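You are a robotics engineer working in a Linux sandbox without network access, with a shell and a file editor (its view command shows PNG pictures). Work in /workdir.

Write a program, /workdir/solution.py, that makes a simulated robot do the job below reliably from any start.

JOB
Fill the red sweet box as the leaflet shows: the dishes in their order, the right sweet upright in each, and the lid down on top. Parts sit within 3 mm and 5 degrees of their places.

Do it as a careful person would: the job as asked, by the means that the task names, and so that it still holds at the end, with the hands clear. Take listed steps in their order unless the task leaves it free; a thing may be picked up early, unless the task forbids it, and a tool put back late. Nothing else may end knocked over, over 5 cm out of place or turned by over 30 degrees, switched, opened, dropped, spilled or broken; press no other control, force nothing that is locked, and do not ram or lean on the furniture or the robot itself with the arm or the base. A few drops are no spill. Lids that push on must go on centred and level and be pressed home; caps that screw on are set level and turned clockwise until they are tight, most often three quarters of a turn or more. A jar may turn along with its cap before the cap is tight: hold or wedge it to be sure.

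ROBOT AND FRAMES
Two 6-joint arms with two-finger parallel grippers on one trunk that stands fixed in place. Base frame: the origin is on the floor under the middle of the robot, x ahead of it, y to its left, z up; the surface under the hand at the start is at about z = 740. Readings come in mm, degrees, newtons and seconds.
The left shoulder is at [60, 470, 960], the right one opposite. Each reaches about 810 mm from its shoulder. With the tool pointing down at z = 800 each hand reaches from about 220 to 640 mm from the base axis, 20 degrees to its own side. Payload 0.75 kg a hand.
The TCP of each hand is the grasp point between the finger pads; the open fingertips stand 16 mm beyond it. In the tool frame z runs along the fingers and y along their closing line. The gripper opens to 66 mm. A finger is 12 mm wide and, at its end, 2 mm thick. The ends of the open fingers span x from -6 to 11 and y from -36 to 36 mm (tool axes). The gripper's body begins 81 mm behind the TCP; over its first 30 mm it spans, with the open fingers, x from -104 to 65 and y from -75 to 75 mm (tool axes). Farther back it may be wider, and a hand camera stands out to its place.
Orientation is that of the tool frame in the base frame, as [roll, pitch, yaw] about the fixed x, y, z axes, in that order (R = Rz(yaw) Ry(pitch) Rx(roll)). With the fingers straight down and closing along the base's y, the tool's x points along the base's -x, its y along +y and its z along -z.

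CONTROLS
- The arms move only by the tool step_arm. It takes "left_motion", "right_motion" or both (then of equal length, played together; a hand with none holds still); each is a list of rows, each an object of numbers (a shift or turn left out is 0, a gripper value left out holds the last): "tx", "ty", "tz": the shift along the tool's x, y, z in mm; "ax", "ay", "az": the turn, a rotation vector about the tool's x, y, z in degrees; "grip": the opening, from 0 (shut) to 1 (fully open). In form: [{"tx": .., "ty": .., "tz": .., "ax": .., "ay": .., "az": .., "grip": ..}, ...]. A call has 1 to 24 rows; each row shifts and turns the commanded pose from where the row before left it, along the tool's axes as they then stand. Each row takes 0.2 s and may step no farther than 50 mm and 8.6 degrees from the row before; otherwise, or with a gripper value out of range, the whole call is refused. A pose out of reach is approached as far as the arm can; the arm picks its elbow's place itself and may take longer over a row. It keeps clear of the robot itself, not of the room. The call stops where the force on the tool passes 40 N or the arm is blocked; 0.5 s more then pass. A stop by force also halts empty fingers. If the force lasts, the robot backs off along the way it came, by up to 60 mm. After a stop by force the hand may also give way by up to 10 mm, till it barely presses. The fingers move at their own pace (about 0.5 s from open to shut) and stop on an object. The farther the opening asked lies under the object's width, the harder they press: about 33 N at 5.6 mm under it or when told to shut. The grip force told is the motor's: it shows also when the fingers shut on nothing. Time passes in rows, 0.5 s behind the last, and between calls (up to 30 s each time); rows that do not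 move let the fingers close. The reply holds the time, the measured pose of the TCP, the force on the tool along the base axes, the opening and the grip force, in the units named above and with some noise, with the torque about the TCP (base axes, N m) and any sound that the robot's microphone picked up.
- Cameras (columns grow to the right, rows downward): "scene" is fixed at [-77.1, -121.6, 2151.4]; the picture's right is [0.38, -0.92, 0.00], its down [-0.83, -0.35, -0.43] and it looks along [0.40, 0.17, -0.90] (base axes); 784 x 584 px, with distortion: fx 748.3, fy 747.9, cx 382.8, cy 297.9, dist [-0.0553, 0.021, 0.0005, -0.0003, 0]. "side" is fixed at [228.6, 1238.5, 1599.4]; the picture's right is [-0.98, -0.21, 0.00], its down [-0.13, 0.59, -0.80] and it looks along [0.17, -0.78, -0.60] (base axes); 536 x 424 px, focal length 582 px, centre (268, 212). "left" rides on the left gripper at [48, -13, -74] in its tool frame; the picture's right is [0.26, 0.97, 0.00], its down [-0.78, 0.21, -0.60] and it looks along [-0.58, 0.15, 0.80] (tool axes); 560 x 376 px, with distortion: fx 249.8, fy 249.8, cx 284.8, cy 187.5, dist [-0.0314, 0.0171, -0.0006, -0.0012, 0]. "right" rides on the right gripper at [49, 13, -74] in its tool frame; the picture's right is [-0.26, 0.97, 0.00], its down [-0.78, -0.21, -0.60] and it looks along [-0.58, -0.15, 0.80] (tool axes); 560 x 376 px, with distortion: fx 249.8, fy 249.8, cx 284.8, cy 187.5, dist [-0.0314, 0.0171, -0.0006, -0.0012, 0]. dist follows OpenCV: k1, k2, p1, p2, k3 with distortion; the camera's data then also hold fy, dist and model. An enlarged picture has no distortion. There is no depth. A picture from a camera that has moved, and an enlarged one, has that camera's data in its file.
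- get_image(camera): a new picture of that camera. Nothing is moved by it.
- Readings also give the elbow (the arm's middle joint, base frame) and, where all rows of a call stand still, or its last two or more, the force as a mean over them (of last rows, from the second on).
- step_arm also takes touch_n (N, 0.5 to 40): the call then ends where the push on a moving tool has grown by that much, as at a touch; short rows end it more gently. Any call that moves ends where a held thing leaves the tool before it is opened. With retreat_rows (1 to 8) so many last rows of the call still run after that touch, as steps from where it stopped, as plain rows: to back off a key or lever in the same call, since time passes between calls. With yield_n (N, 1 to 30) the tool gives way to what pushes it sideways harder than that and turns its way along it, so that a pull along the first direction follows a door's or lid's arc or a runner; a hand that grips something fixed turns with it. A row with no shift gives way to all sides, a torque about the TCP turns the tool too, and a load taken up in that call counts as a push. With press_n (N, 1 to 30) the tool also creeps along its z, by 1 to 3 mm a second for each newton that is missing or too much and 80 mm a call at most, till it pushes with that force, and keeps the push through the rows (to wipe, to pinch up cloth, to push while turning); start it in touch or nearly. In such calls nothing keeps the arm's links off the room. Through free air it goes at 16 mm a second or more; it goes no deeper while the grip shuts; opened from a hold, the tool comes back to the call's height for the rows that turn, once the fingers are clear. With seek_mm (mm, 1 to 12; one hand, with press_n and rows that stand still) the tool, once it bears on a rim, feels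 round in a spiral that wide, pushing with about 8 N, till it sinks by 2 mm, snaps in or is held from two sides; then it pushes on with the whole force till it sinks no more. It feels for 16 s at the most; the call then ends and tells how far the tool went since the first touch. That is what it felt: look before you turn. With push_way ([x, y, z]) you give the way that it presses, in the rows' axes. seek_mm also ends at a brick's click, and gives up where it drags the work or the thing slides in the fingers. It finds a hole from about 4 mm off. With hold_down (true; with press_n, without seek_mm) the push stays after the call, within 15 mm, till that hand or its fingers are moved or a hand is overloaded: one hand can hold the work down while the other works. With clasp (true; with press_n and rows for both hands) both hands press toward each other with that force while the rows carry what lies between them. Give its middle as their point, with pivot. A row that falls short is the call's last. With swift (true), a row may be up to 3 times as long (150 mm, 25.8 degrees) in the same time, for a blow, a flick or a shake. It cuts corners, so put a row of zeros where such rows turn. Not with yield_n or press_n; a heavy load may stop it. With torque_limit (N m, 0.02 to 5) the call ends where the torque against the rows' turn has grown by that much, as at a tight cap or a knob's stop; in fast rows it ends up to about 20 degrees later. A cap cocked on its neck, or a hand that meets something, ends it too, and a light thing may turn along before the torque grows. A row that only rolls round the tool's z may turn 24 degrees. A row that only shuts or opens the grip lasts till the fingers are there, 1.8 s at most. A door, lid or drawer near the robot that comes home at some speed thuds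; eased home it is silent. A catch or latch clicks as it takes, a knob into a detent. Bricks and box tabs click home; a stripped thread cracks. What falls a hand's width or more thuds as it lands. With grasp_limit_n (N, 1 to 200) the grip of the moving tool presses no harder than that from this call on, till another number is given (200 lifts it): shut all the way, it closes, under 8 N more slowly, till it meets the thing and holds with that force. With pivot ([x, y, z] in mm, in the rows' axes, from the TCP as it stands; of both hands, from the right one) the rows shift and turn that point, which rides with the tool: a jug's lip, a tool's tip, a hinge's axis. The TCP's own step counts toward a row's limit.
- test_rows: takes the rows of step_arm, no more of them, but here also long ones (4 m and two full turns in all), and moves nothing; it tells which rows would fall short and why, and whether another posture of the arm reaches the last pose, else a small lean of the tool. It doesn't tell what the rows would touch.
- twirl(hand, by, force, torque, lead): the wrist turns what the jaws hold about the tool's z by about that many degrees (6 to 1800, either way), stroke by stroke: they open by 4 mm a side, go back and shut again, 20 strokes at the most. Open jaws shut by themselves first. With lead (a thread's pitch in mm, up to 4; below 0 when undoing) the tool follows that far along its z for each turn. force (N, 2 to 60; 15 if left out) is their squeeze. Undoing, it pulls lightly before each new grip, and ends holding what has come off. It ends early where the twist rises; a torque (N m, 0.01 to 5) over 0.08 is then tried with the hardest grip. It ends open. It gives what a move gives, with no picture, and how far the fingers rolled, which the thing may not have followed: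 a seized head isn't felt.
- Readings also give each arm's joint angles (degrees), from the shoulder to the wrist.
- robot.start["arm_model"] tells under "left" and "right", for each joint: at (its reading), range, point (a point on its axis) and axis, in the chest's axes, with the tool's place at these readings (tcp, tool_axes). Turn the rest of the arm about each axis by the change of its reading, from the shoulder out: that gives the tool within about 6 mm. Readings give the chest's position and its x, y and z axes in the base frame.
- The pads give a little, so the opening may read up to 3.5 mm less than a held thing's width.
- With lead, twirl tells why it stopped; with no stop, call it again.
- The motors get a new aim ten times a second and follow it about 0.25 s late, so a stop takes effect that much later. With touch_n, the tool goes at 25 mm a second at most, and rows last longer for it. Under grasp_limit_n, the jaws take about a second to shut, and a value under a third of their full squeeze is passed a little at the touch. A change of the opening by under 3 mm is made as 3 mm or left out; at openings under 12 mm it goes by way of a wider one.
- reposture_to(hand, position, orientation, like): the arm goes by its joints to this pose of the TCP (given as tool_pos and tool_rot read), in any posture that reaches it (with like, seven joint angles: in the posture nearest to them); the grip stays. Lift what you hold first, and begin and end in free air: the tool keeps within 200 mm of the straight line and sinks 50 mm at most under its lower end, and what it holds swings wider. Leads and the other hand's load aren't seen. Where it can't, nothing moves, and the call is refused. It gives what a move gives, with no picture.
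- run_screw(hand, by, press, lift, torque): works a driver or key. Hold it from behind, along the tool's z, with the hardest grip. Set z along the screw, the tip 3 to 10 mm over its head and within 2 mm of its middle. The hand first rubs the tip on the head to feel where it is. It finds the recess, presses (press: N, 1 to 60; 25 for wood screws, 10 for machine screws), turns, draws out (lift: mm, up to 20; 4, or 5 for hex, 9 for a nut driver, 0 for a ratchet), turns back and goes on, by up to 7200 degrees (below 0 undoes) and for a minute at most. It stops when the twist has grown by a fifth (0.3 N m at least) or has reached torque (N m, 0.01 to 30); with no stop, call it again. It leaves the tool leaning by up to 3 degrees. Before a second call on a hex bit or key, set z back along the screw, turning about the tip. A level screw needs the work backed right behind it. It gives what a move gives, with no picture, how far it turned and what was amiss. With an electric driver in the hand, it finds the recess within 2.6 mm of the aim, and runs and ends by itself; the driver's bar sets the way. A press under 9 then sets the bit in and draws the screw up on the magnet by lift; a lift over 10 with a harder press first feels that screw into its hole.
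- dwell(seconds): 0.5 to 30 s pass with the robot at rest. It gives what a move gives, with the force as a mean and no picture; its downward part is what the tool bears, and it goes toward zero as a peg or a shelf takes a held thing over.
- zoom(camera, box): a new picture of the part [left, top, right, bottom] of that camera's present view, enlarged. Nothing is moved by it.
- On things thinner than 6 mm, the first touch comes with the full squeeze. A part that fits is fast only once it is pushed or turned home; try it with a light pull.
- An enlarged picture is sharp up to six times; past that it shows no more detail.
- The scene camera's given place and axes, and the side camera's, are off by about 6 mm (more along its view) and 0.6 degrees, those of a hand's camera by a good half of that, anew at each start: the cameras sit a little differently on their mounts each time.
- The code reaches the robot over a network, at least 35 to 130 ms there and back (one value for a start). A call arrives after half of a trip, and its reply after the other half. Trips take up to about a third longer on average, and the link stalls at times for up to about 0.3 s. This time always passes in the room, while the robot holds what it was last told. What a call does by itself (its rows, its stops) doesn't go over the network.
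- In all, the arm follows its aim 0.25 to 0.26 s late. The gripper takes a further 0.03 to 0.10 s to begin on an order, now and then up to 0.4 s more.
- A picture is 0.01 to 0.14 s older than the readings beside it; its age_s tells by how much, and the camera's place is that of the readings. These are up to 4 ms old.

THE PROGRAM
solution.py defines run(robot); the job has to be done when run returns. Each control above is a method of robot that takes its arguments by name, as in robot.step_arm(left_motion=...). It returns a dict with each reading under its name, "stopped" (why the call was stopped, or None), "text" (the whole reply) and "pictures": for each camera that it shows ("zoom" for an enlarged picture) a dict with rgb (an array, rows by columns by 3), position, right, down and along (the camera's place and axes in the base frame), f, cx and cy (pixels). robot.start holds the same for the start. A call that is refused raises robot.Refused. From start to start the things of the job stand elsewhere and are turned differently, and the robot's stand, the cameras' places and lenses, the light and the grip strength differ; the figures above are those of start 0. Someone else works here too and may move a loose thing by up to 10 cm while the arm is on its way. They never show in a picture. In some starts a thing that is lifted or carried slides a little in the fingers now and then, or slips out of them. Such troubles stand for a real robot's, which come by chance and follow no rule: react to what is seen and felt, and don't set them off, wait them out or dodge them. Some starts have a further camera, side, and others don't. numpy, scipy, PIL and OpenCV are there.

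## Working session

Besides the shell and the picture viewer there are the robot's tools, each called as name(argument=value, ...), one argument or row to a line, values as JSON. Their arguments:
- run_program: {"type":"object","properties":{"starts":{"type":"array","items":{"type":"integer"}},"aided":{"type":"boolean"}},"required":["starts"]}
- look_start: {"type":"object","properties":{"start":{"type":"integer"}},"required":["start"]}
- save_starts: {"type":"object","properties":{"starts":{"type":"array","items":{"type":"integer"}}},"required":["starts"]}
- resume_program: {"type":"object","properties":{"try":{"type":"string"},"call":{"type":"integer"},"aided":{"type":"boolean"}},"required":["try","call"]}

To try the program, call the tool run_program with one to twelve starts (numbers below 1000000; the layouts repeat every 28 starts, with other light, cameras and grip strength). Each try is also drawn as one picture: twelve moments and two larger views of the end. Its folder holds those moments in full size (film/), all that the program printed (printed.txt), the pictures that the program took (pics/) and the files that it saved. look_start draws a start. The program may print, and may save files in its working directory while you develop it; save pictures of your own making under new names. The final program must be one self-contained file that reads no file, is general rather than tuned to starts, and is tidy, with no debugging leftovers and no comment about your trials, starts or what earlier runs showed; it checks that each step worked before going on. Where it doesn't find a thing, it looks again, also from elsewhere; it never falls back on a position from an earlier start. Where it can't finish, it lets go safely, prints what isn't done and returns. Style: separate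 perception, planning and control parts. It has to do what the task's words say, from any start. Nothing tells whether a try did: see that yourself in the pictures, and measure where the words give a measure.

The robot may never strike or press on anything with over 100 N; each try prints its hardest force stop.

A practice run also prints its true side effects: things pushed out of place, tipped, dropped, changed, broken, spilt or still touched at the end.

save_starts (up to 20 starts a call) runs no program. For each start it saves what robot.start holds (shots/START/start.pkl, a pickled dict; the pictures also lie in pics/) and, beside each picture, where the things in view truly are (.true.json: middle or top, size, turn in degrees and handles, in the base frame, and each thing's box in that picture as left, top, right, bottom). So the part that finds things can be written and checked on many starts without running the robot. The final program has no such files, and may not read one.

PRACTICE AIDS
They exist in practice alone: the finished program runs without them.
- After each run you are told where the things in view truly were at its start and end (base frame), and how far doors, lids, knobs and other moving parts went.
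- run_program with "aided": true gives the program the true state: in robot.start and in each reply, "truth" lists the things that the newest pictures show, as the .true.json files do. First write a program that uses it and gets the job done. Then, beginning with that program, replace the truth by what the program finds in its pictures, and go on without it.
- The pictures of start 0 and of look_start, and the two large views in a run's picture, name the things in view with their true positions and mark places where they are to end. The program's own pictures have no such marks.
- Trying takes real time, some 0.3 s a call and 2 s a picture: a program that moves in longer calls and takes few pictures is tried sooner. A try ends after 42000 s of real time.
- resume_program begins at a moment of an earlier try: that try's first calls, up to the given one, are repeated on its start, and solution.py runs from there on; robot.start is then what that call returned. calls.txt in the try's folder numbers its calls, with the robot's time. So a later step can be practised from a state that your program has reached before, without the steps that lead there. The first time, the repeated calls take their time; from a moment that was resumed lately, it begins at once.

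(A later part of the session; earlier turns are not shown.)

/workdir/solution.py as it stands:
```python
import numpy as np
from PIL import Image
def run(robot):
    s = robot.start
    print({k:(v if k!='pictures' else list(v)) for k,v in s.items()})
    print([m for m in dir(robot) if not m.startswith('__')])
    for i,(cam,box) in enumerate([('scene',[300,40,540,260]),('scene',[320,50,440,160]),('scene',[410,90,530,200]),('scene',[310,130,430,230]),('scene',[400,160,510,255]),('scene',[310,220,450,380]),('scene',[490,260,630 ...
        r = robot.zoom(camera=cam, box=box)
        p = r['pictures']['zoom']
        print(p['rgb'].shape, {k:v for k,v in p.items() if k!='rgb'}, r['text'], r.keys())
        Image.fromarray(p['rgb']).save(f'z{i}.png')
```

View /workdir/runs/002_start0/z0.png

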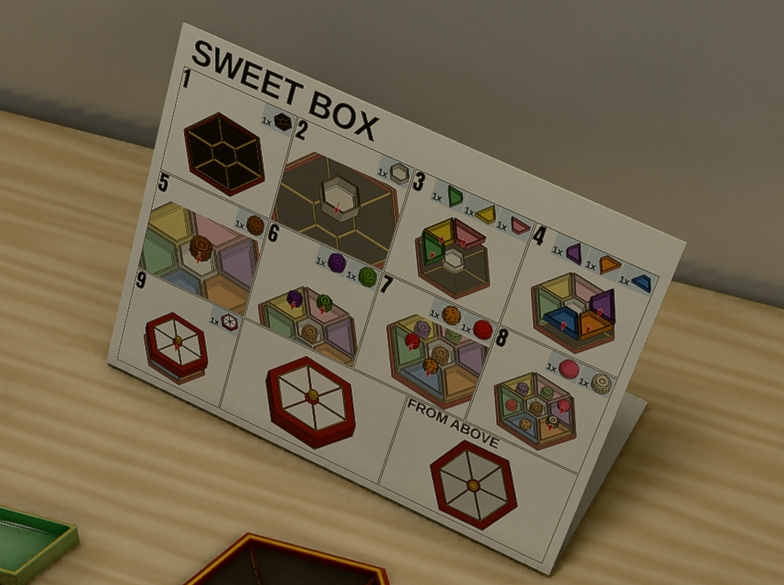

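View /workdir/runs/002_start0/z1.png

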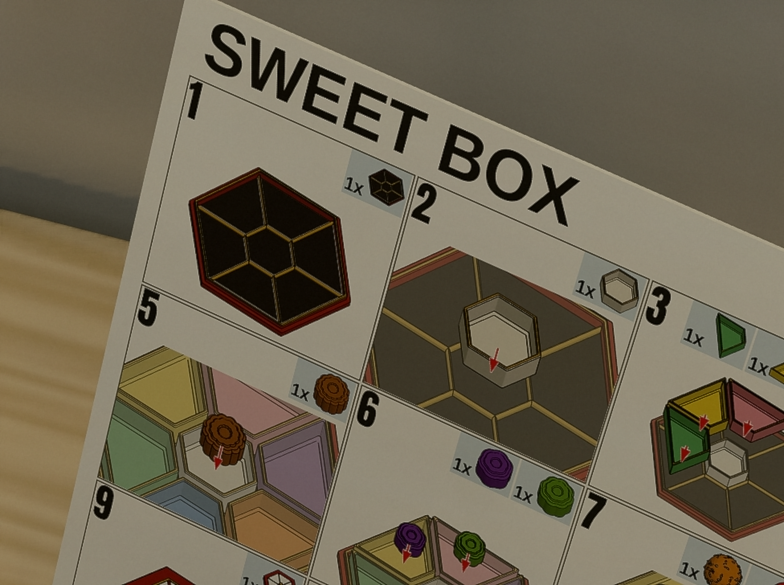

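View /workdir/runs/002_start0/z2.png

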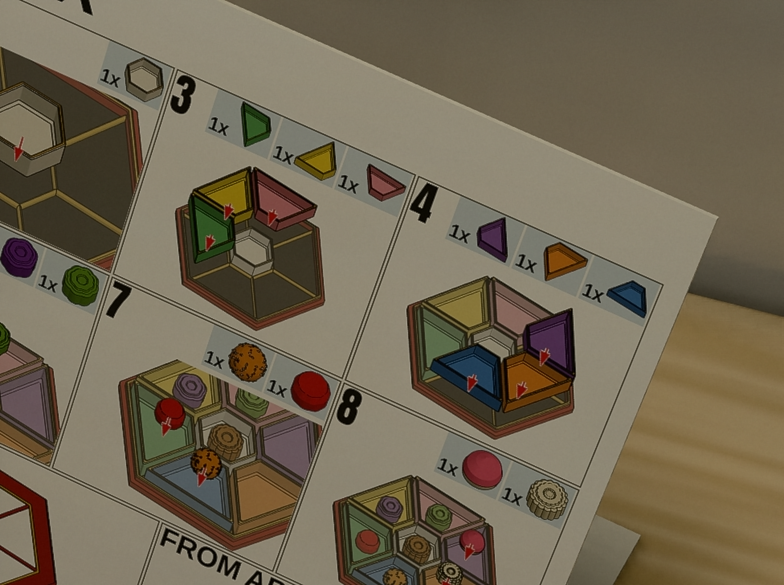

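View /workdir/runs/002_start0/z3.png

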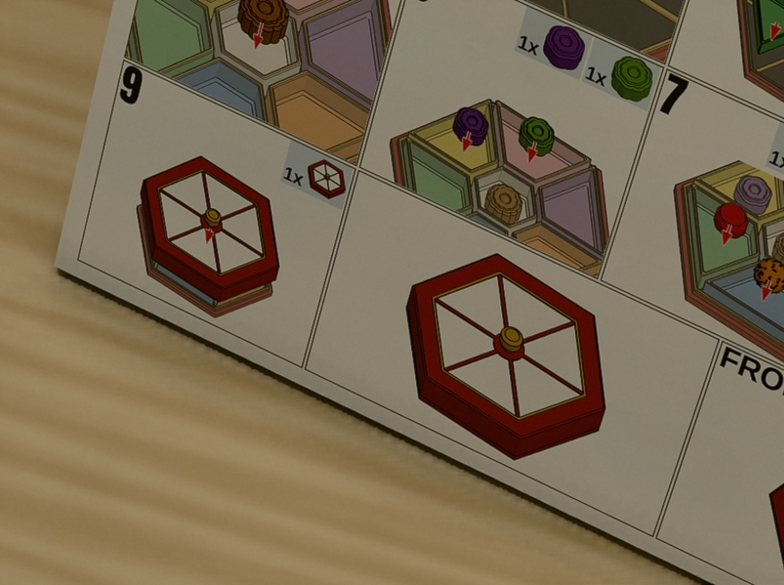

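View /workdir/runs/002_start0/z4.png

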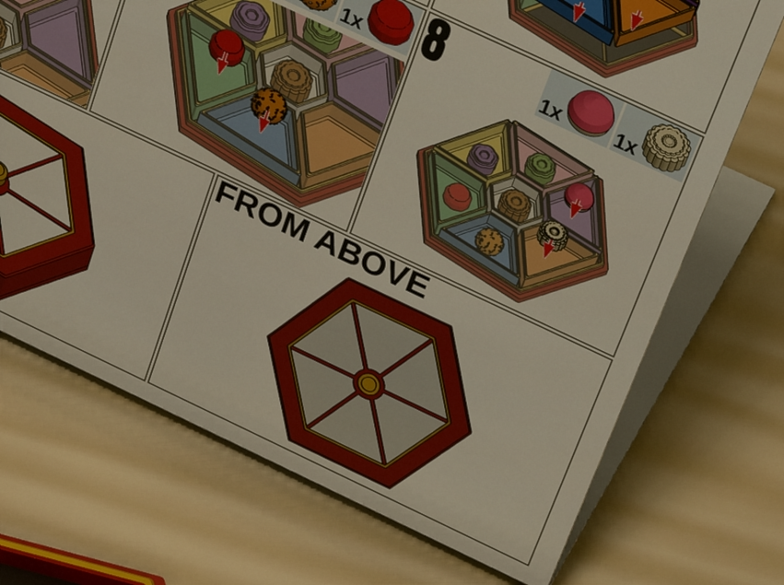

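View /workdir/runs/002_start0/z5.png

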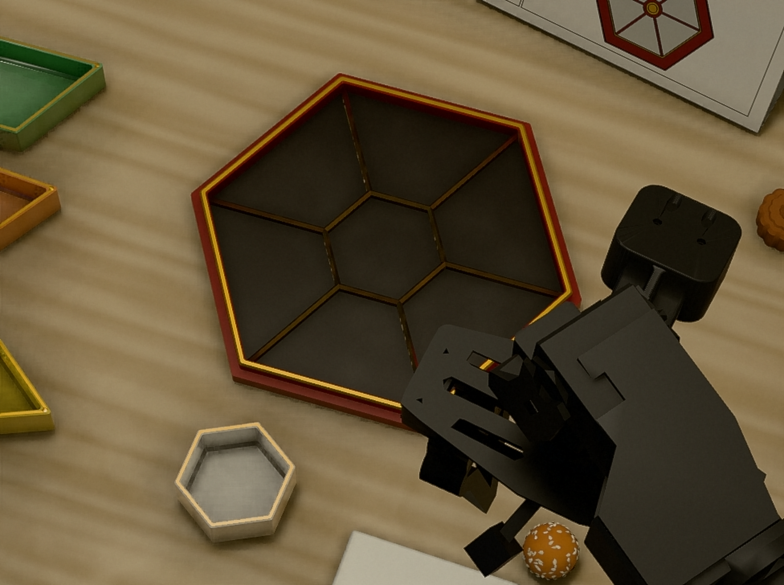

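View /workdir/runs/002_start0/z6.png

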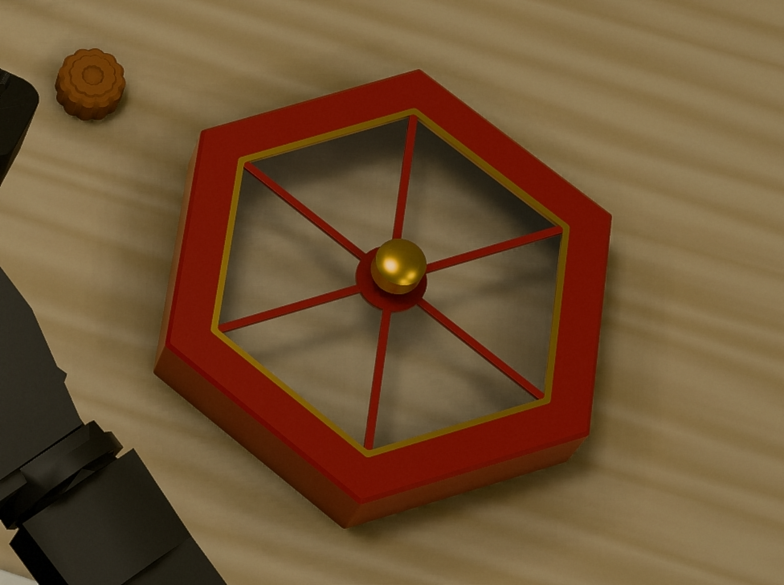

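View /workdir/runs/002_start0/z7.png

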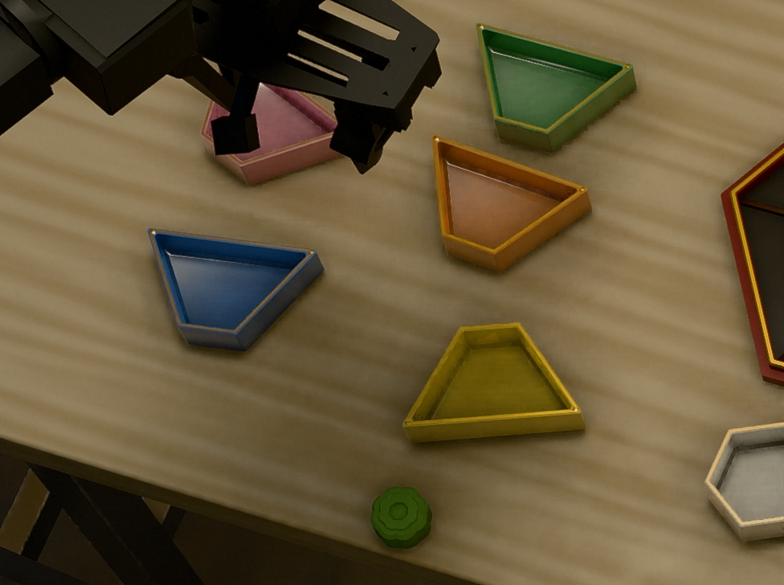

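```bash
cd /workdir; mkdir -p dev; cat > dev/mont.py <<'EOF'
import sys, cv2, numpy as np
def mont(files, cols, out, scale=1.0, labels=None):
    ims=[cv2.imread(f) if isinstance(f,str) else f for f in files]
    ims=[cv2.resize(i,None,fx=scale,fy=scale,interpolation=cv2.INTER_AREA) for i in ims]
    h=max(i.shape[0] for i in ims); w=max(i.shape[1] for i in ims)
    rows=(len(ims)+cols-1)//cols
    M=np.zeros((rows*h,cols*w,3),np.uint8)
    for k,i in enumerate(ims):
        r,c=divmod(k,cols); M[r*h:r*h+i.shape[0],c*w:c*w+i.shape[1]]=i
        if labels: cv2.putText(M,str(labels[k]),(c*w+4,r*h+16),0,0.5,(0,255,255),1)
    cv2.imwrite(out,M)
if __name__=='__main__':
    out,cols,scale=sys.argv[1],int(sys.argv[2]),float(sys.argv[3])
    mont(sys.argv[4:],cols,out,scale,[f[-28:] for f in sys.argv[4:]])
EOF
python3 dev/mont.py dev/m1.png 3 0.85 shots/{1,2,3,4,5,6}/pics/000_scene.png
python3 dev/mont.py dev/m2.png 3 0.85 shots/{7,8,9,10,11,12}/pics/000_scene.png
python3 - <<'EOF'
import json,pickle
for s in range(20):
    st=pickle.load(open(f'/workdir/shots/{s}/start.pkl','rb'))
    T={}
    for c in ['scene','left','right','side']:
        try:
            for t in json.load(open(f'/workdir/shots/{s}/pics/000_{c}.true.json'))['things']: T[t['name']]=t
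        except Exception as e: pass
    print(s,list(st['pictures']),st['left_tool_pos'],st['right_tool_pos'],st['chest position'],st['pictures']['scene']['position'], st['pictures']['scene']['rgb'].shape, st['pictures']['left']['rgb'].shape,st['pictures']['left']['f'])
    print('   ',' '.join(f"{n.split()[0][:4]}{n.split()[-1][0]}({t['centre'][0]:.0f},{t['centre'][1]:.0f},{t['foot_top_z'][0]:.0f}|{t['yaw']:.0f}{'' if not t['tilt'] else ' T%d'%t['tilt']})" for n,t in T.items()))
EOF
```

```text
0 ['scene', 'right', 'left', 'side'] [377.4, 373.4, 1030.6] [348.1, -47.8, 1007.0] [0.2, 0.0, 960.1] [ -77.1 -121.6 2151.4] (584, 784, 3) (376, 560, 3) 249.8
    lacqb(552,136,740|-84) whitd(386,155,740|-59) pinkd(475,516,740|-106) yelld(383,319,740|118) greed(557,375,740|-84) blued(372,483,740|-75) orand(477,367,740|-88) purpd(669,501,740|17) smalm(657,-70,740|71) greec(292,331,740|-47) taroc(379,-366,746|97) reds(329,72,737|-114 T25) sesab(417,-18,740|-68) almoc(504,-55,740|-47) peacb(332,-96,737|156 T18) sweel(599,-239,740|10)
1 ['scene', 'right', 'left', 'side'] [395.7, 131.2, 968.6] [324.5, -140.6, 1042.7] [-0.0, -0.0, 960.2] [ 597.4 -130.2 1933.2] (584, 784, 3) (376, 560, 3) 249.8
    lacqb(531,8,740|83) whitd(386,125,740|71) pinkd(595,345,740|-119) yelld(420,258,740|-44) greed(638,195,740|112) blued(485,434,740|76) orand(527,221,740|-90) purpd(734,327,740|92) smalm(308,-43,740|9) greec(587,-206,740|-148) taroc(307,-331,746|-142) reds(328,32,738|-38 T17) sesab(454,-181,740|-67) almoc(321,-259,746|39) peacb(315,-96,737|6 T23) sweel(543,-398,740|-83)
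2 ['scene', 'right', 'left', 'side'] [413.7, 251.0, 975.9] [326.1, -133.5, 1025.1] [0.1, -0.2, 960.1] [  25.   188.7 2215.4] (584, 784, 3) (376, 560, 3) 249.8
    lacqb(523,72,740|-89) whitd(346,203,740|175) pinkd(540,449,740|-95) yelld(393,307,740|50) greed(636,310,740|-122) blued(446,489,740|-81) orand(514,330,740|-90) purpd(751,467,740|0) smalm(372,-179,739|-15 T16) greec(374,-261,740|78) taroc(309,-87,738|139 T14) reds(319,77,739|12 T9) sesab(304,13,740|-62) almoc(401,-423,740|71) peacb(302,-153,736|128 T22) sweel(528,-203,740|-98)
3 ['scene', 'right', 'left', 'side'] [324.3, 140.9, 1026.7] [278.2, -76.0, 1044.0] [0.0, -0.0, 959.8] [ 270.7  129.1 1892.5] (584, 784, 3) (376, 560, 3) 249.8
    lacqb(576,109,740|-86) whitd(379,190,740|-90) pinkd(513,470,740|-93) yelld(430,285,740|-177) greed(720,347,740|-34) blued(399,382,740|91) orand(585,311,740|-93) purpd(630,535,740|120) smalm(432,-25,738|64 T20) greec(354,-10,740|-82) taroc(401,-354,739|36 T13) reds(398,60,746|-178) sesab(427,-270,746|-157) almoc(476,-390,740|12) peacb(363,-64,738|100 T19) sweel(612,-232,740|-90)
4 ['scene', 'right', 'left', 'side'] [270.2, 103.5, 1062.9] [360.3, -210.5, 998.3] [0.1, -0.1, 960.1] [ 224.3 -311.6 1807.1] (584, 784, 3) (376, 560, 3) 249.8
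    lacqb(525,29,740|-90) whitd(318,106,740|101) pinkd(535,405,740|102) yelld(355,225,740|96) greed(566,217,740|-89) blued(351,381,740|-86) orand(475,242,740|-102) purpd(743,273,740|-108) smalm(346,-469,740|16) greec(651,-143,740|-8) taroc(336,-376,746|-67) reds(332,3,746|21) sesab(532,-212,740|140) almoc(373,-254,746|-93) peacb(315,-70,736|133 T18) sweel(525,-367,740|91)
5 ['scene', 'right', 'left', 'side'] [327.5, 321.6, 1007.4] [346.9, -55.8, 977.2] [0.1, 0.1, 960.0] [-112.5  261.3 2209.6] (584, 784, 3) (376, 560, 3) 249.8
    lacqb(502,217,740|-79) whitd(319,270,740|-72) pinkd(418,531,740|-70) yelld(348,385,740|-88) greed(582,498,740|-4) blued(281,538,740|58) orand(477,408,740|-97) purpd(466,695,740|-64) smalm(576,67,740|44) greec(344,95,746|-162) taroc(549,-311,740|23) reds(352,170,746|16) sesab(349,-156,740|-71) almoc(358,-31,746|168) peacb(344,40,746|-174) sweel(538,-100,740|-78)
6 ['scene', 'right', 'left', 'side'] [379.8, 172.6, 990.1] [321.2, -145.8, 1008.6] [0.1, -0.2, 960.1] [ -11.7  320.7 2123.9] (584, 784, 3) (376, 560, 3) 249.8
    lacqb(542,13,740|-104) whitd(398,138,740|-100) pinkd(554,378,740|-110) yelld(456,243,740|-97) greed(684,274,740|-32) blued(402,382,740|-95) orand(546,235,740|-95) purpd(727,385,740|-105) smalm(329,-332,746|-44) greec(395,-15,740|-11 T12) taroc(410,-396,740|-49) reds(361,68,746|9) sesab(346,-104,746|-19) almoc(268,-208,740|51) peacb(297,-61,740|81) sweel(502,-249,740|-96)
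7 ['scene', 'right', 'left', 'side'] [314.9, 161.9, 1031.4] [279.1, -72.6, 1074.9] [0.0, 0.0, 960.0] [ 202.2   27.  1895.6] (584, 784, 3) (376, 560, 3) 249.8
    lacqb(567,136,740|-85) whitd(397,194,740|-85) pinkd(480,561,740|-104) yelld(360,299,740|-83) greed(606,407,740|157) blued(355,465,740|-70) orand(469,329,740|-80) purpd(676,533,740|3) smalm(456,-177,740|101 T13) greec(441,-51,739|-70 T15) taroc(634,-370,740|123) reds(353,116,737|51 T20) sesab(405,-378,740|-53) almoc(396,-247,746|-41) peacb(330,12,740|-146) sweel(594,-162,740|-84)
8 ['scene', 'right', 'left', 'side'] [316.2, 159.4, 1046.2] [330.1, -123.2, 1013.6] [-0.0, 0.1, 960.0] [ 248.1  183.5 1844.3] (584, 784, 3) (376, 560, 3) 249.8
    lacqb(594,79,740|-70) whitd(358,143,740|-87) pinkd(453,452,740|-77) yelld(351,288,740|-109) greed(625,287,740|-12) blued(348,435,740|-125) orand(475,288,740|-45) purpd(596,478,740|51) smalm(446,-207,738|-21 T16) greec(387,0,739|124 T13) taroc(456,-55,746|-81) reds(389,73,746|57) sesab(411,-98,737|-104 T14) almoc(466,-354,740|16) peacb(419,169,740|106) sweel(643,-221,740|-78)
9 ['scene', 'right', 'left', 'side'] [320.0, 151.3, 1014.6] [273.1, -95.0, 1052.4] [-0.1, 0.0, 960.0] [ 322.  -340.4 1801.6] (584, 784, 3) (376, 560, 3) 249.8
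    lacqb(553,75,740|-91) whitd(370,171,740|-78) pinkd(516,421,740|-88) yelld(384,275,740|-6) greed(621,314,740|-68) blued(367,400,740|-104) orand(521,297,740|-83) purpd(622,454,740|71) smalm(370,-253,738|116 T20) greec(339,-11,740|-7) taroc(402,-423,740|-174) reds(362,81,746|83) sesab(373,-169,746|19) almoc(399,-318,746|94) peacb(431,-109,735|-123 T26) sweel(582,-252,740|-83)
10 ['scene', 'right', 'left', 'side'] [388.1, 374.7, 973.6] [348.8, -33.7, 981.4] [-0.0, -0.1, 959.9] [-115.9  245.9 2174.4] (584, 784, 3) (376, 560, 3) 249.8
    lacqb(512,103,740|-90) whitd(301,288,740|101) pinkd(439,428,740|-83) yelld(326,414,740|177) greed(587,320,740|-77) blued(382,556,740|-171) orand(421,305,740|-93) purpd(526,530,740|-94) smalm(349,-192,739|-159 T14) greec(338,212,740|-35) taroc(361,-295,739|110 T14) reds(298,151,740|107) sesab(324,-135,740|-131) almoc(513,-234,740|38) peacb(320,-54,740|-117) sweel(662,-146,740|-175)
11 ['scene', 'right', 'left', 'side'] [318.9, 154.1, 1063.6] [365.0, -203.6, 1021.6] [-0.1, 0.0, 959.9] [ -83.9  183.6 2166.5] (584, 784, 3) (376, 560, 3) 249.8
    lacqb(514,-8,740|-108) whitd(365,135,740|-106) pinkd(548,357,740|-102) yelld(408,233,740|-92) greed(709,312,740|-106) blued(442,373,740|-119) orand(539,220,740|-99) purpd(698,441,740|67) smalm(249,-213,740|-105 T13) greec(318,-259,739|96 T14) taroc(342,-148,738|-52 T14) reds(364,55,746|60) sesab(301,-46,746|145) almoc(255,-137,740|-27) peacb(329,230,740|-49) sweel(469,-282,740|-107)
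12 ['scene', 'right', 'left', 'side'] [265.9, 116.5, 1076.6] [361.6, -208.1, 1036.8] [0.1, 0.0, 960.2] [ 477.4  -17.5 1926.7] (584, 784, 3) (376, 560, 3) 249.8
    lacqb(506,48,740|-68) whitd(314,143,740|-79) pinkd(427,417,740|-87) yelld(304,277,740|166) greed(563,276,740|-44) blued(353,528,740|158) orand(427,291,740|-80) purpd(542,485,740|68) smalm(389,-225,746|-78) greec(349,-34,746|-78) taroc(391,-453,740|-26) reds(320,16,746|-74) sesab(558,-463,740|-21) almoc(412,-150,740|-79 T15) peacb(341,-100,746|146) sweel(582,-239,740|-79)
13 ['scene', 'right', 'left', 'side'] [311.8, 168.4, 1046.4] [280.6, -62.1, 945.4] [0.0, -0.0, 960.0] [ 229.4  187.1 1869. ] (584, 784, 3) (376, 560, 3) 249.8
    lacqb(513,82,740|-87) whitd(308,173,740|-93) pinkd(484,442,740|-103) yelld(329,292,740|-70) greed(539,305,740|-96) blued(361,433,740|-45) orand(445,293,740|-91) purpd(647,417,740|-69) smalm(361,-273,746|107) greec(303,-120,738|-47 T13) taroc(435,-448,740|49) reds(292,69,738|-154 T17) sesab(365,-87,746|91) almoc(515,-421,740|-70) peacb(363,-214,746|168) sweel(577,-207,740|-84)
14 ['scene', 'right', 'left', 'side'] [309.0, 173.7, 1049.5] [340.4, -88.1, 1006.7] [-0.0, 0.1, 960.1] [  34.9  211.1 2212.2] (584, 784, 3) (376, 560, 3) 249.8
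    lacqb(501,125,740|-78) whitd(289,224,740|-56) pinkd(401,440,740|-149) yelld(279,318,740|17) greed(528,362,740|-82) blued(264,557,740|179) orand(398,294,740|-78) purpd(565,549,740|85) smalm(324,-137,746|176) greec(317,26,746|-79) reds(353,151,740|45) sesab(362,-329,746|143) almoc(319,-212,740|-129) peacb(307,-53,746|44) sweel(547,-130,740|-74) longb(342,-102,740|-79)
15 ['scene', 'right', 'left', 'side'] [278.3, 79.9, 1074.8] [313.5, -163.1, 1061.3] [0.1, -0.0, 960.0] [ -17.6   22.6 2208.9] (584, 784, 3) (376, 560, 3) 249.8
    lacqb(492,3,740|-96) whitd(345,121,740|11) pinkd(560,417,740|-114) yelld(392,247,740|-108) greed(618,248,740|-81) blued(429,374,740|59) orand(507,212,740|-99) purpd(743,341,740|-127) smalm(337,-548,740|-172) greec(287,-42,739|147 T15) taroc(251,-229,740|-100) reds(286,20,740|33) sesab(311,-252,746|140) almoc(331,-307,739|-82 T16) peacb(315,-162,746|132) sweel(473,-288,740|-96)
16 ['scene', 'right', 'left', 'side'] [315.0, 162.3, 1051.5] [312.3, -166.2, 1064.7] [-0.1, 0.1, 959.9] [ 584.6  -53.  1869.7] (584, 784, 3) (376, 560, 3) 249.8
    lacqb(525,22,740|-88) whitd(346,136,740|-84) pinkd(495,482,740|-114) yelld(388,255,740|-75) greed(605,262,740|-98) blued(378,424,740|-102) orand(484,226,740|-93) purpd(725,356,740|-21) smalm(376,-413,739|-21 T17) greec(377,-57,746|-170) taroc(359,-185,746|49) reds(371,41,746|-6) sesab(286,-174,740|122) almoc(372,-291,746|-12) peacb(378,-121,746|-63) sweel(556,-280,740|-89)
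17 ['scene', 'right', 'left', 'side'] [345.3, 71.4, 1014.4] [362.7, -208.6, 1050.0] [-0.0, -0.2, 960.0] [ -32.3   63.5 2202.2] (584, 784, 3) (376, 560, 3) 249.8
    lacqb(531,-30,740|-104) whitd(362,105,740|-90) pinkd(562,338,740|-110) yelld(409,261,740|6) greed(635,209,740|-88) blued(435,399,740|-101) orand(528,180,740|-103) purpd(754,347,740|25) smalm(308,-281,746|-51) greec(271,-376,740|-7 T17) taroc(428,-542,740|-23) reds(377,1,746|-100) sesab(321,-198,746|-113) almoc(256,-497,740|68) peacb(270,-113,740|-85) sweel(485,-314,740|-96)
18 ['scene', 'right', 'left', 'side'] [365.5, 202.8, 1031.7] [321.8, -144.1, 996.7] [-0.1, 0.1, 960.2] [ -50.4  260.2 2125.7] (584, 784, 3) (376, 560, 3) 249.8
    lacqb(516,48,740|-72) whitd(295,148,740|-164) pinkd(434,472,740|-162) yelld(302,251,740|-81) greed(544,304,740|102) blued(295,378,740|-73) orand(455,247,740|-65) purpd(629,450,740|125) smalm(376,-218,746|-79) greec(340,-27,746|-79) taroc(320,-90,738|162 T21) reds(363,38,737|155 T21) sesab(320,-166,740|72) almoc(382,-374,746|-125) peacb(406,-156,737|43 T17) sweel(574,-217,740|-74)
19 ['scene', 'right', 'left', 'side'] [347.2, 232.7, 1053.6] [342.6, -80.8, 1035.1] [-0.0, 0.0, 959.9] [ 245.3 -206.5 1892.4] (584, 784, 3) (376, 560, 3) 249.8
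    lacqb(494,75,740|-85) whitd(315,156,740|-82) pinkd(531,547,740|-125) yelld(299,262,740|-116) greed(544,281,740|-84) blued(349,543,740|35) orand(450,293,740|-88) purpd(666,368,740|1) smalm(310,-219,740|-53) greec(292,-74,740|-91) taroc(475,-467,740|41) reds(329,88,746|12) sesab(441,-111,735|95 T102) almoc(450,-385,740|-127) peacb(319,27,746|76) sweel(536,-209,740|-79)
```

View /workdir/dev/m1.png

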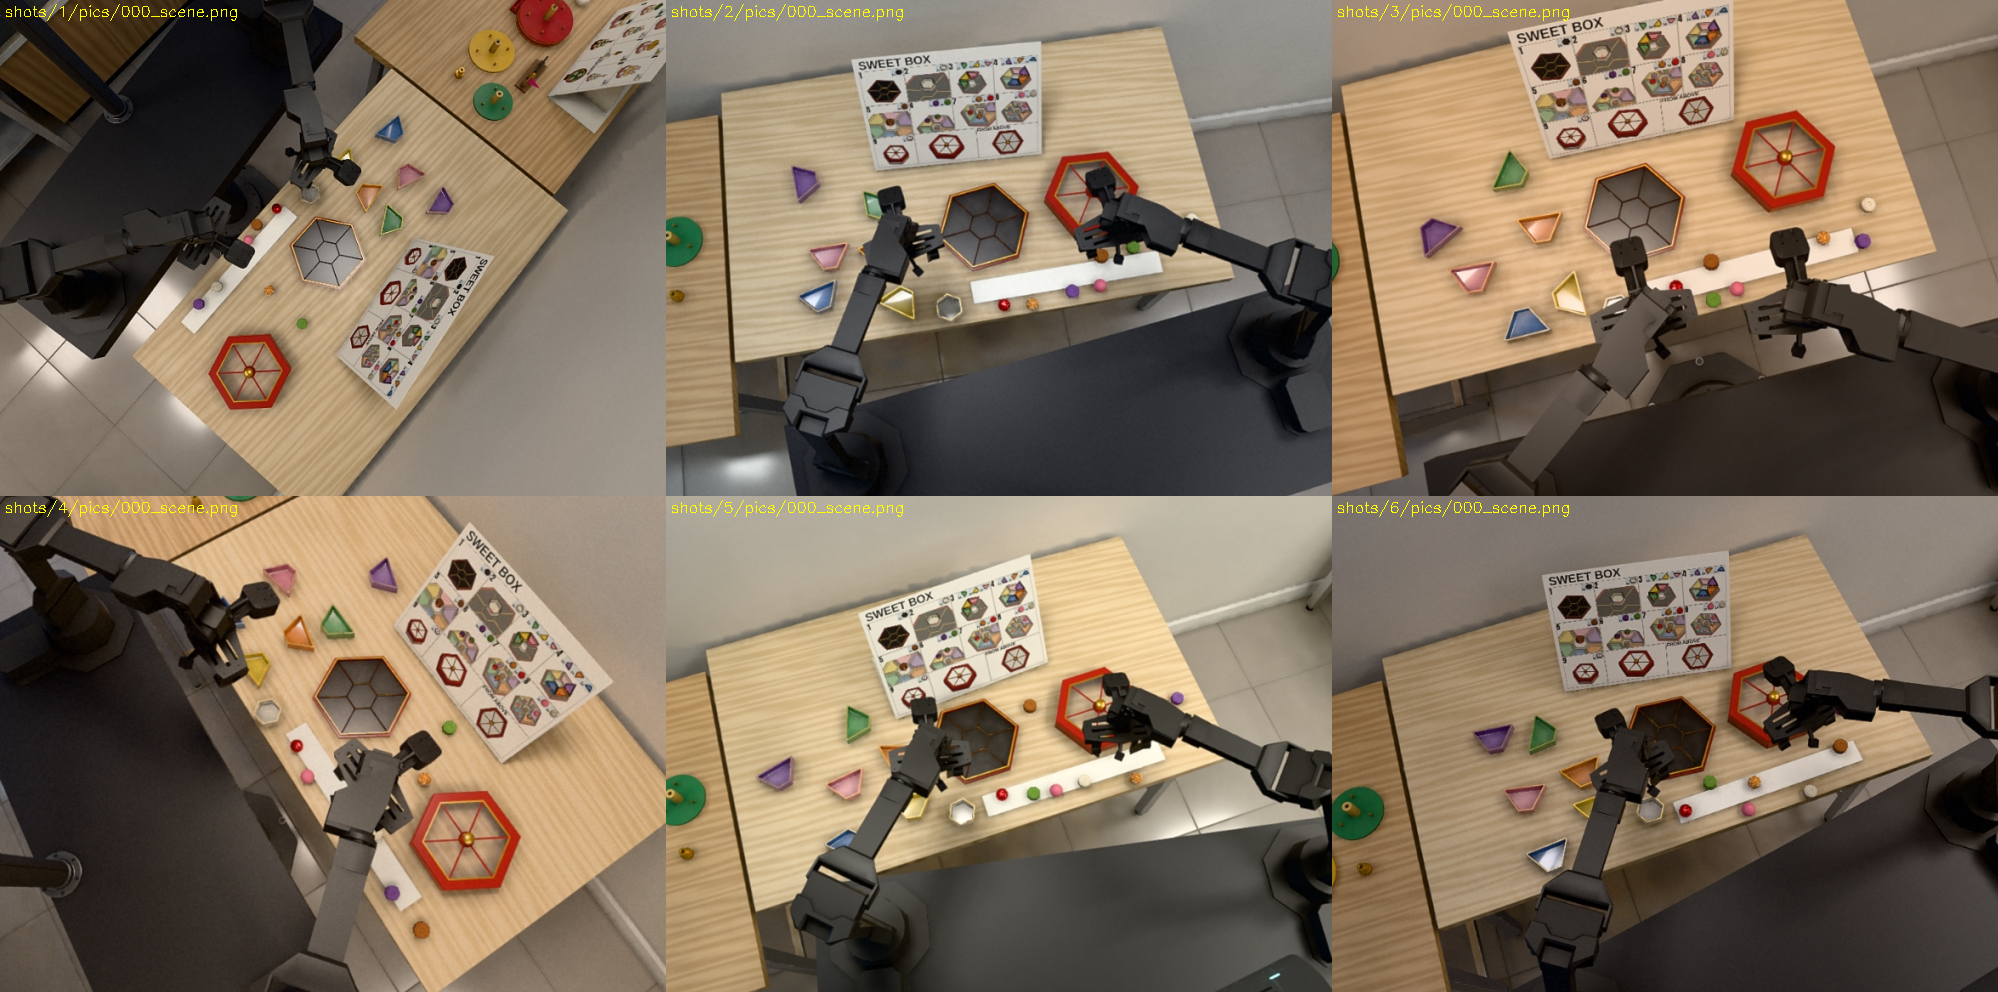

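View /workdir/dev/m2.png

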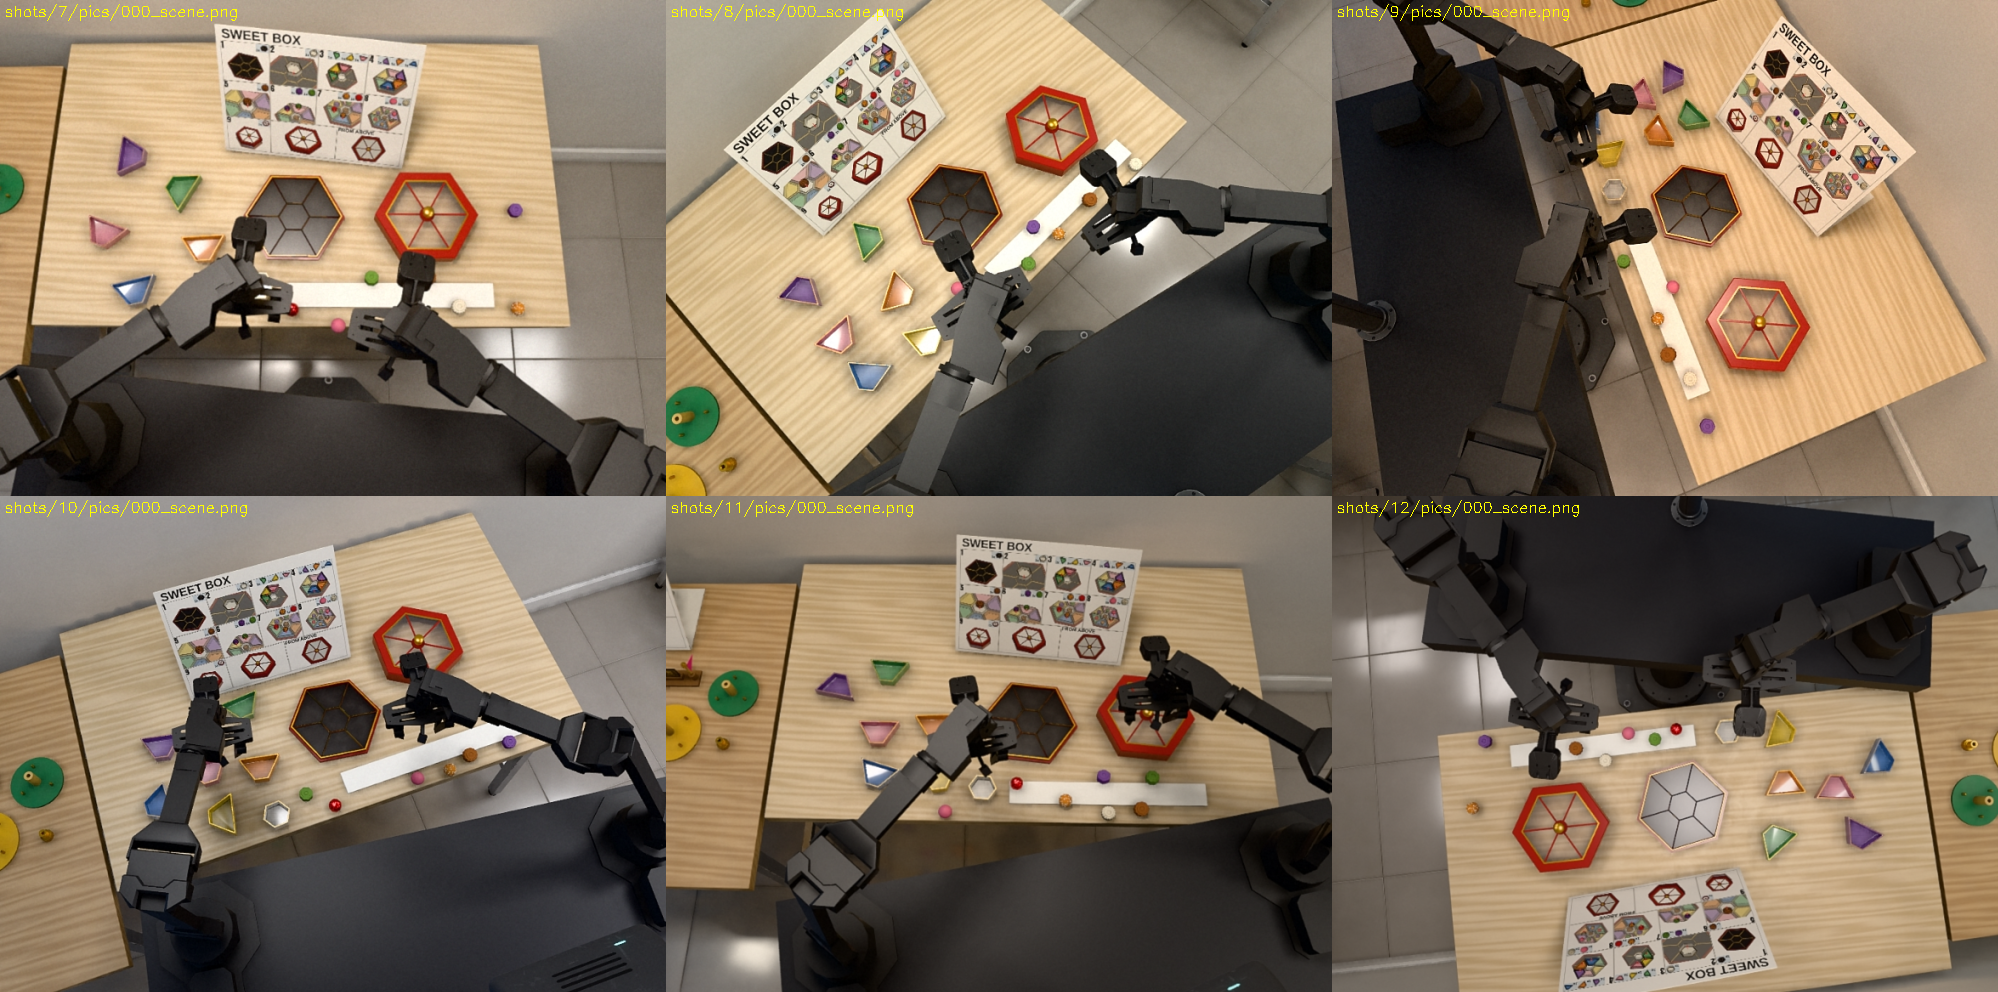

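```bash
cd /workdir
cat > dev/base.py <<'EOF'
import numpy as np, cv2, pickle, time
from scipy.spatial.transform import Rotation as Rot
np.set_printoptions(precision=2, suppress=True, linewidth=200)
def rv(v): return Rot.from_rotvec(np.asarray(v,float),degrees=True).as_matrix()
def rpy(a): return Rot.from_euler('xyz',a,degrees=True).as_matrix()
def logR(R): return Rot.from_matrix(R).as_rotvec(degrees=True)
DOWN=np.diag([-1.,1,-1])
def toolR(yaw=0,tilt=0,tdir=0):
    """tool down, turned by yaw about z, then leaned by tilt so that it points toward tdir"""
    a=np.radians(tdir)
    return rv(np.array([np.sin(a),-np.cos(a),0])*tilt)@rv([0,0,yaw])@DOWN
class X:
    def __init__(s,robot):
        s.r=robot; s.last=robot.start; s.log=[]; s.cmd={h:s.pose(h) for h in ('left','right')}; s.n=0
    def pose(s,h): return np.array(s.last[h+'_tool_pos'],float), rpy(s.last[h+'_tool_rot'])
    def note(s,tag,r,**k):
        d={a:b for a,b in r.items() if a not in('pictures',)}; d['tag']=tag; d.update(k); d['cmd']={h:(c[0].copy(),c[1].copy()) for h,c in s.cmd.items()}
        d['pics']={c:{a:b for a,b in p.items() if a!='rgb'} for c,p in r.get('pictures',{}).items()}
        s.log.append(d)
    def rows(s,h,p,R,step=40,astep=7,grip=None,n=None):
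        p0,R0=s.cmd[h]; p=np.array(p,float); w=logR(R0.T@R)
        n=n or max(1,int(np.ceil(max(np.linalg.norm(p-p0)/step,np.linalg.norm(w)/astep))))
        out=[]
        for i in range(n):
            Ri=R0@rv(w*i/n); t=Ri.T@(p-p0)/n
            d=dict(zip(('tx','ty','tz','ax','ay','az'),map(float,np.r_[t,w/n])))
            if grip is not None: d['grip']=grip
            out.append(d)
        return out
    def move(s,h,p=None,R=None,hold=0,show=True,step=40,astep=7,grip=None,n=None,**kw):
        p=s.cmd[h][0] if p is None else np.array(p,float); R=s.cmd[h][1] if R is None else R
        rows=s.rows(h,p,R,step,astep,grip,n)+[{'tx':0.0}]*hold
        while rows:
            s.last=s.r.step_arm(**{h+'_motion':rows[:24]},**kw); rows=rows[24:]
            if s.last['stopped']: print('STOP',s.last['stopped']); break
        s.cmd[h]=(p,R); s.note('move',s.last,hand=h)
        if show: s.show(h)
        return s.last
    def rel(s,h,d,**k): return s.move(h,s.cmd[h][0]+np.array(d,float),**k)
    def show(s,h):
        p,R=s.pose(h); c=s.cmd[h]
        print(f"t={s.last['t']:.1f}",h,'pos',p,'err',p-c[0],'rerr',logR(R@c[1].T),'F',s.last[h+'_ft_force'],'o',s.last[h+'_opening'],s.last[h+'_gripper_force'],'q',s.last[h+'_joint angles'],list(s.last.get('pictures',{})))
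    def pic(s,cam,name,box=None):
        r=s.r.zoom(camera=cam,box=[int(b) for b in box]) if box is not None else s.r.get_image(camera=cam)
        p=r['pictures']['zoom' if box is not None else cam]
        cv2.imwrite(name+'.png',p['rgb'][:,:,::-1])
        d={a:b for a,b in p.items() if a!='rgb'}; d['read']={a:b for a,b in s.last.items() if a not in('pictures',)}; d['truth']=r.get('truth'); d['cam']=cam
        pickle.dump(d,open(name+'.pkl','wb'))
        return r
    def zoom_at(s,cam,P,half,name):
        c=s.r.start['pictures'][cam]; d=np.array(P,float)-c['position']
        z=d@c['along']; u=c['cx']+c['f']*(d@c['right'])/z; v=c['cy']+c['f']*(d@c['down'])/z; r=half*c['f']/z
        H,W=c['rgb'].shape[:2]
        return s.pic(cam,name,[max(0,u-r*1.34),max(0,v-r),min(W,u+r*1.34),min(H,v+r)])
    def save(s): pickle.dump(s.log,open('log.pkl','wb'))
EOF
cat > dev/e1.py <<'EOF'
def run(robot):
    x=X(robot); h='left'
    t=time.time()
    x.move(h); print(x.last['text']); x.move(h); x.move(h,hold=3)
    x.move(h,[480,230,880],toolR(-20),hold=3)
    x.move(h,hold=3)
    print('real',time.time()-t)
    for d in ([1,0,0],[0,1,0],[0,0,1]):
        for k in [1]*6+[-1]*10+[1]*4:
            x.rel(h,np.array(d)*k*1.0)
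    print('real',time.time()-t)
    r=x.pic('left','a0'); print(r['text'],r.keys())
    print('real',time.time()-t)
    x.pic('left','a1',[0,0,560,376])
    print('real',time.time()-t)
    r=robot.test_rows(left_motion=[{'tx':-300.}]); print(r)
    x.move('right',[350,-250,1000],toolR(0))
    x.move(h,[470,200,830],toolR(-30),hold=2)
    x.pic('left','b0'); x.pic('left','b1',[140,40,420,228]); x.pic('scene','b2'); x.pic('side','b3')
    x.zoom_at('side',[470,200,880],130,'b4')
    x.move(h,grip=0.0,hold=3); x.pic('left','c0'); x.pic('left','c1',[220,90,340,170])
    x.zoom_at('side',[470,200,880],130,'c4')
    x.move(h,[400,330,900],toolR(0),grip=0.3,hold=2)
    x.zoom_at('side',[400,330,950],130,'d4')
    x.move(h,[400,330,900],toolR(90),grip=0.3,hold=2)
    x.zoom_at('side',[400,330,950],130,'e4')
    x.save()
EOF
cat dev/base.py dev/e1.py > solution.py
```

```text
(no output)
```

run_program(
  starts=[0],
  aided=true,
)

```text
start 0: the program ran to its end; ended at 69 s after 83 calls; force stops 0; side effects: none; picture: runs/003_start0/film.png
truly, at the start (base frame, mm): lacquer sweet box middle [552.0, 136.0, 748.0], turned -84.0 degrees; white centre dish middle [386.0, 155.0, 753.0], turned -59.0 degrees; pink fan dish middle [475.0, 516.0, 753.0], turned -106.0 degrees; yellow fan dish middle [383.0, 319.0, 753.0], turned 118.0 degrees; green fan dish middle [557.0, 375.0, 753.0], turned -84.0 degrees; blue fan dish middle [372.0, 483.0, 753.0], turned -75.0 degrees; orange fan dish middle [477.0, 367.0, 753.0], turned -88.0 degrees; purple fan dish middle [669.0, 501.0, 753.0], turned 17.0 degrees; small mooncake middle [657.0, -70.0, 749.0], turned 71.0 degrees; green tea cake middle [292.0, 331.0, 749.0], turned -47.0 degrees; taro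 cake middle [379.0, -366.0, 755.0], turned 97.0 degrees; red foil sweet middle [329.0, 72.0, 754.0], turned -114.0 degrees; sesame ball middle [417.0, -18.0, 753.0], turned -68.0 degrees; almond cake middle [504.0, -55.0, 748.0], turned -47.0 degrees; peach bun middle [332.0, -96.0, 757.0], turned 156.0 degrees; sweet box lid middle [599.0, -239.0, 770.0], turned 10.0 degrees
truly, at the end (base frame, mm): lacquer sweet box middle [552.0, 136.0, 748.0], turned -84.0 degrees; white centre dish middle [386.0, 155.0, 753.0], turned -59.0 degrees; pink fan dish middle [475.0, 516.0, 753.0], turned -106.0 degrees; yellow fan dish middle [383.0, 319.0, 753.0], turned 118.0 degrees; green fan dish middle [557.0, 375.0, 753.0], turned -84.0 degrees; blue fan dish middle [372.0, 483.0, 753.0], turned -75.0 degrees; orange fan dish middle [477.0, 367.0, 753.0], turned -88.0 degrees; purple fan dish middle [669.0, 501.0, 753.0], turned 17.0 degrees; small mooncake middle [657.0, -70.0, 749.0], turned 71.0 degrees; green tea cake middle [292.0, 331.0, 749.0], turned -47.0 degrees; taro cake middle [379.0, -366.0, 755.0], turned 97.0 degrees; red foil sweet middle [329.0, 72.0, 754.0], turned -114.0 degrees; sesame ball middle [417.0, -18.0, 753.0], turned -68.0 degrees; almond cake middle [504.0, -55.0, 748.0], turned -47.0 degrees; peach bun middle [332.0, -96.0, 757.0], turned 156.0 degrees; sweet box lid middle [599.0, -239.0, 770.0], turned 10.0 degrees
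 fan dish', 'centre': [557.0, 375.0, 753.0], 'size': [100.0, 58.0, 26.0], 'yaw': -84.0, 'tilt': 0, 'foot_top_z': [740.0, 766.0]}, {'name': 'blue fan dish', 'centre': [372.0, 483.0, 753.0], 'size': [100.0, 58.0, 26.0], 'yaw': -75.0, 'tilt': 0, 'foot_top_z': [740.0, 766.0]}, {'name': 'orange fan dish', 'centre': [477.0, 367.0, 753.0], 'size': [100.0, 58.0, 26.0], 'yaw': -88.0, 'tilt': 0, 'foot_top_z': [740.0, 766.0]}, {'name': 'purple fan dish', 'centre': [669.0, 501.0, 753.0], 'size': [100.0, 58.0, 26.0], 'yaw': 17.0, 'tilt': 0, 'foot_top_z': [740.0, 766.0]}, {'name': 'small mooncake', 'centre': [657.0, -70.0, 749.0], 'size': [34.0, 34.0, 19.0], 'yaw': 71.0, 'tilt': 0, 'foot_top_z': [740.0, 759.0]}, {'name': 'green tea cake', 'centre': [292.0, 331.0, 749.0], 'size': [32.0, 32.0, 18.0], 'yaw': -47.0, 'tilt': 0, 'foot_top_z': [740.0, 758.0]}, {'name': 'taro cake', 'centre': [379.0, -366.0, 755.0], 'size': [32.0, 32.0, 18.0], 'yaw': 97.0, 'tilt': 0, 'foot_top_z': [746.0, 764.0]}, {'name': 'red foil sweet', 'centre': [329.0, 72.0, 754.0], 'size': [30.0, 30.0, 20.0], 'yaw': -114.0, 'tilt': 25, 'foot_top_z': [737.0, 772.0]}, {'name': 'sesame ball', 'centre': [417.0, -18.0, 753.0], 'size': [30.0, 30.0, 26.0], 'yaw': -68.0, 'tilt': 0, 'foot_top_z': [740.0, 766.0]}, {'name': 'almond cake', 'centre': [504.0, -55.0, 748.0], 'size': [32.0, 32.0, 17.0], 'yaw': -47.0, 'tilt': 0, 'foot_top_z': [740.0, 757.0]}, {'name': 'peach bun', 'centre': [332.0, -96.0, 757.0], 'size': [32.0, 32.0, 28.0], 'yaw': 156.0, 'tilt': 18, 'foot_top_z': [737.0, 776.0]}, {'name': 'sweet box lid', 'centre': [599.0, -239.0, 770.0], 'size': [233.0, 202.0, 61.0], 'yaw': 10.0, 'tilt': 0, 'foot_top_z': [740.0, 801.0]}], 'pictures': {}}
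t=58.7 right pos [ 350.7 -249.   998.2] err [ 0.7  1.  -1.8] rerr [-0.1  0.5 -0.2] F [2.5, 2.1, 0.8] o 66.0 0.0 q [37.1, 2.5, 0.0, 98.9, 0.3, 79.1, 37.2] []
t=60.2 left pos [475.1 202.1 833.6] err [5.1 2.1 3.6] rerr [-0.06 -0.31  0.6 ] F [0.2, 0.2, 2.3] o 66.0 0.1 q [32.9, 36.0, 0.0, 80.5, -0.2, 63.2, 3.5] []
t=62.6 left pos [475.2 202.3 833.6] err [5.2 2.3 3.6] rerr [ 0.02 -0.36  0.5 ] F [0.3, 0.2, 0.7] o 0.0 26.0 q [32.9, 36.0, 0.0, 80.5, -0.2, 63.2, 3.5] []
t=65.0 left pos [401.7 327.8 896.5] err [ 1.7 -2.2 -3.5] rerr [ 0.2  0.2 -0.4] F [2.8, -1.9, -0.4] o 20.0 0.1 q [22.7, 10.0, 0.0, 109.7, -0.1, 60.6, 22.2] []
t=68.8 left pos [400.7 327.6 898. ] err [ 0.7 -2.4 -2. ] rerr [ 0.1  0.3 -0.5] F [2.6, -1.8, -0.4] o 20.0 0.0 q [22.7, 9.7, 0.0, 109.8, 0.1, 60.8, 112.0] []
```

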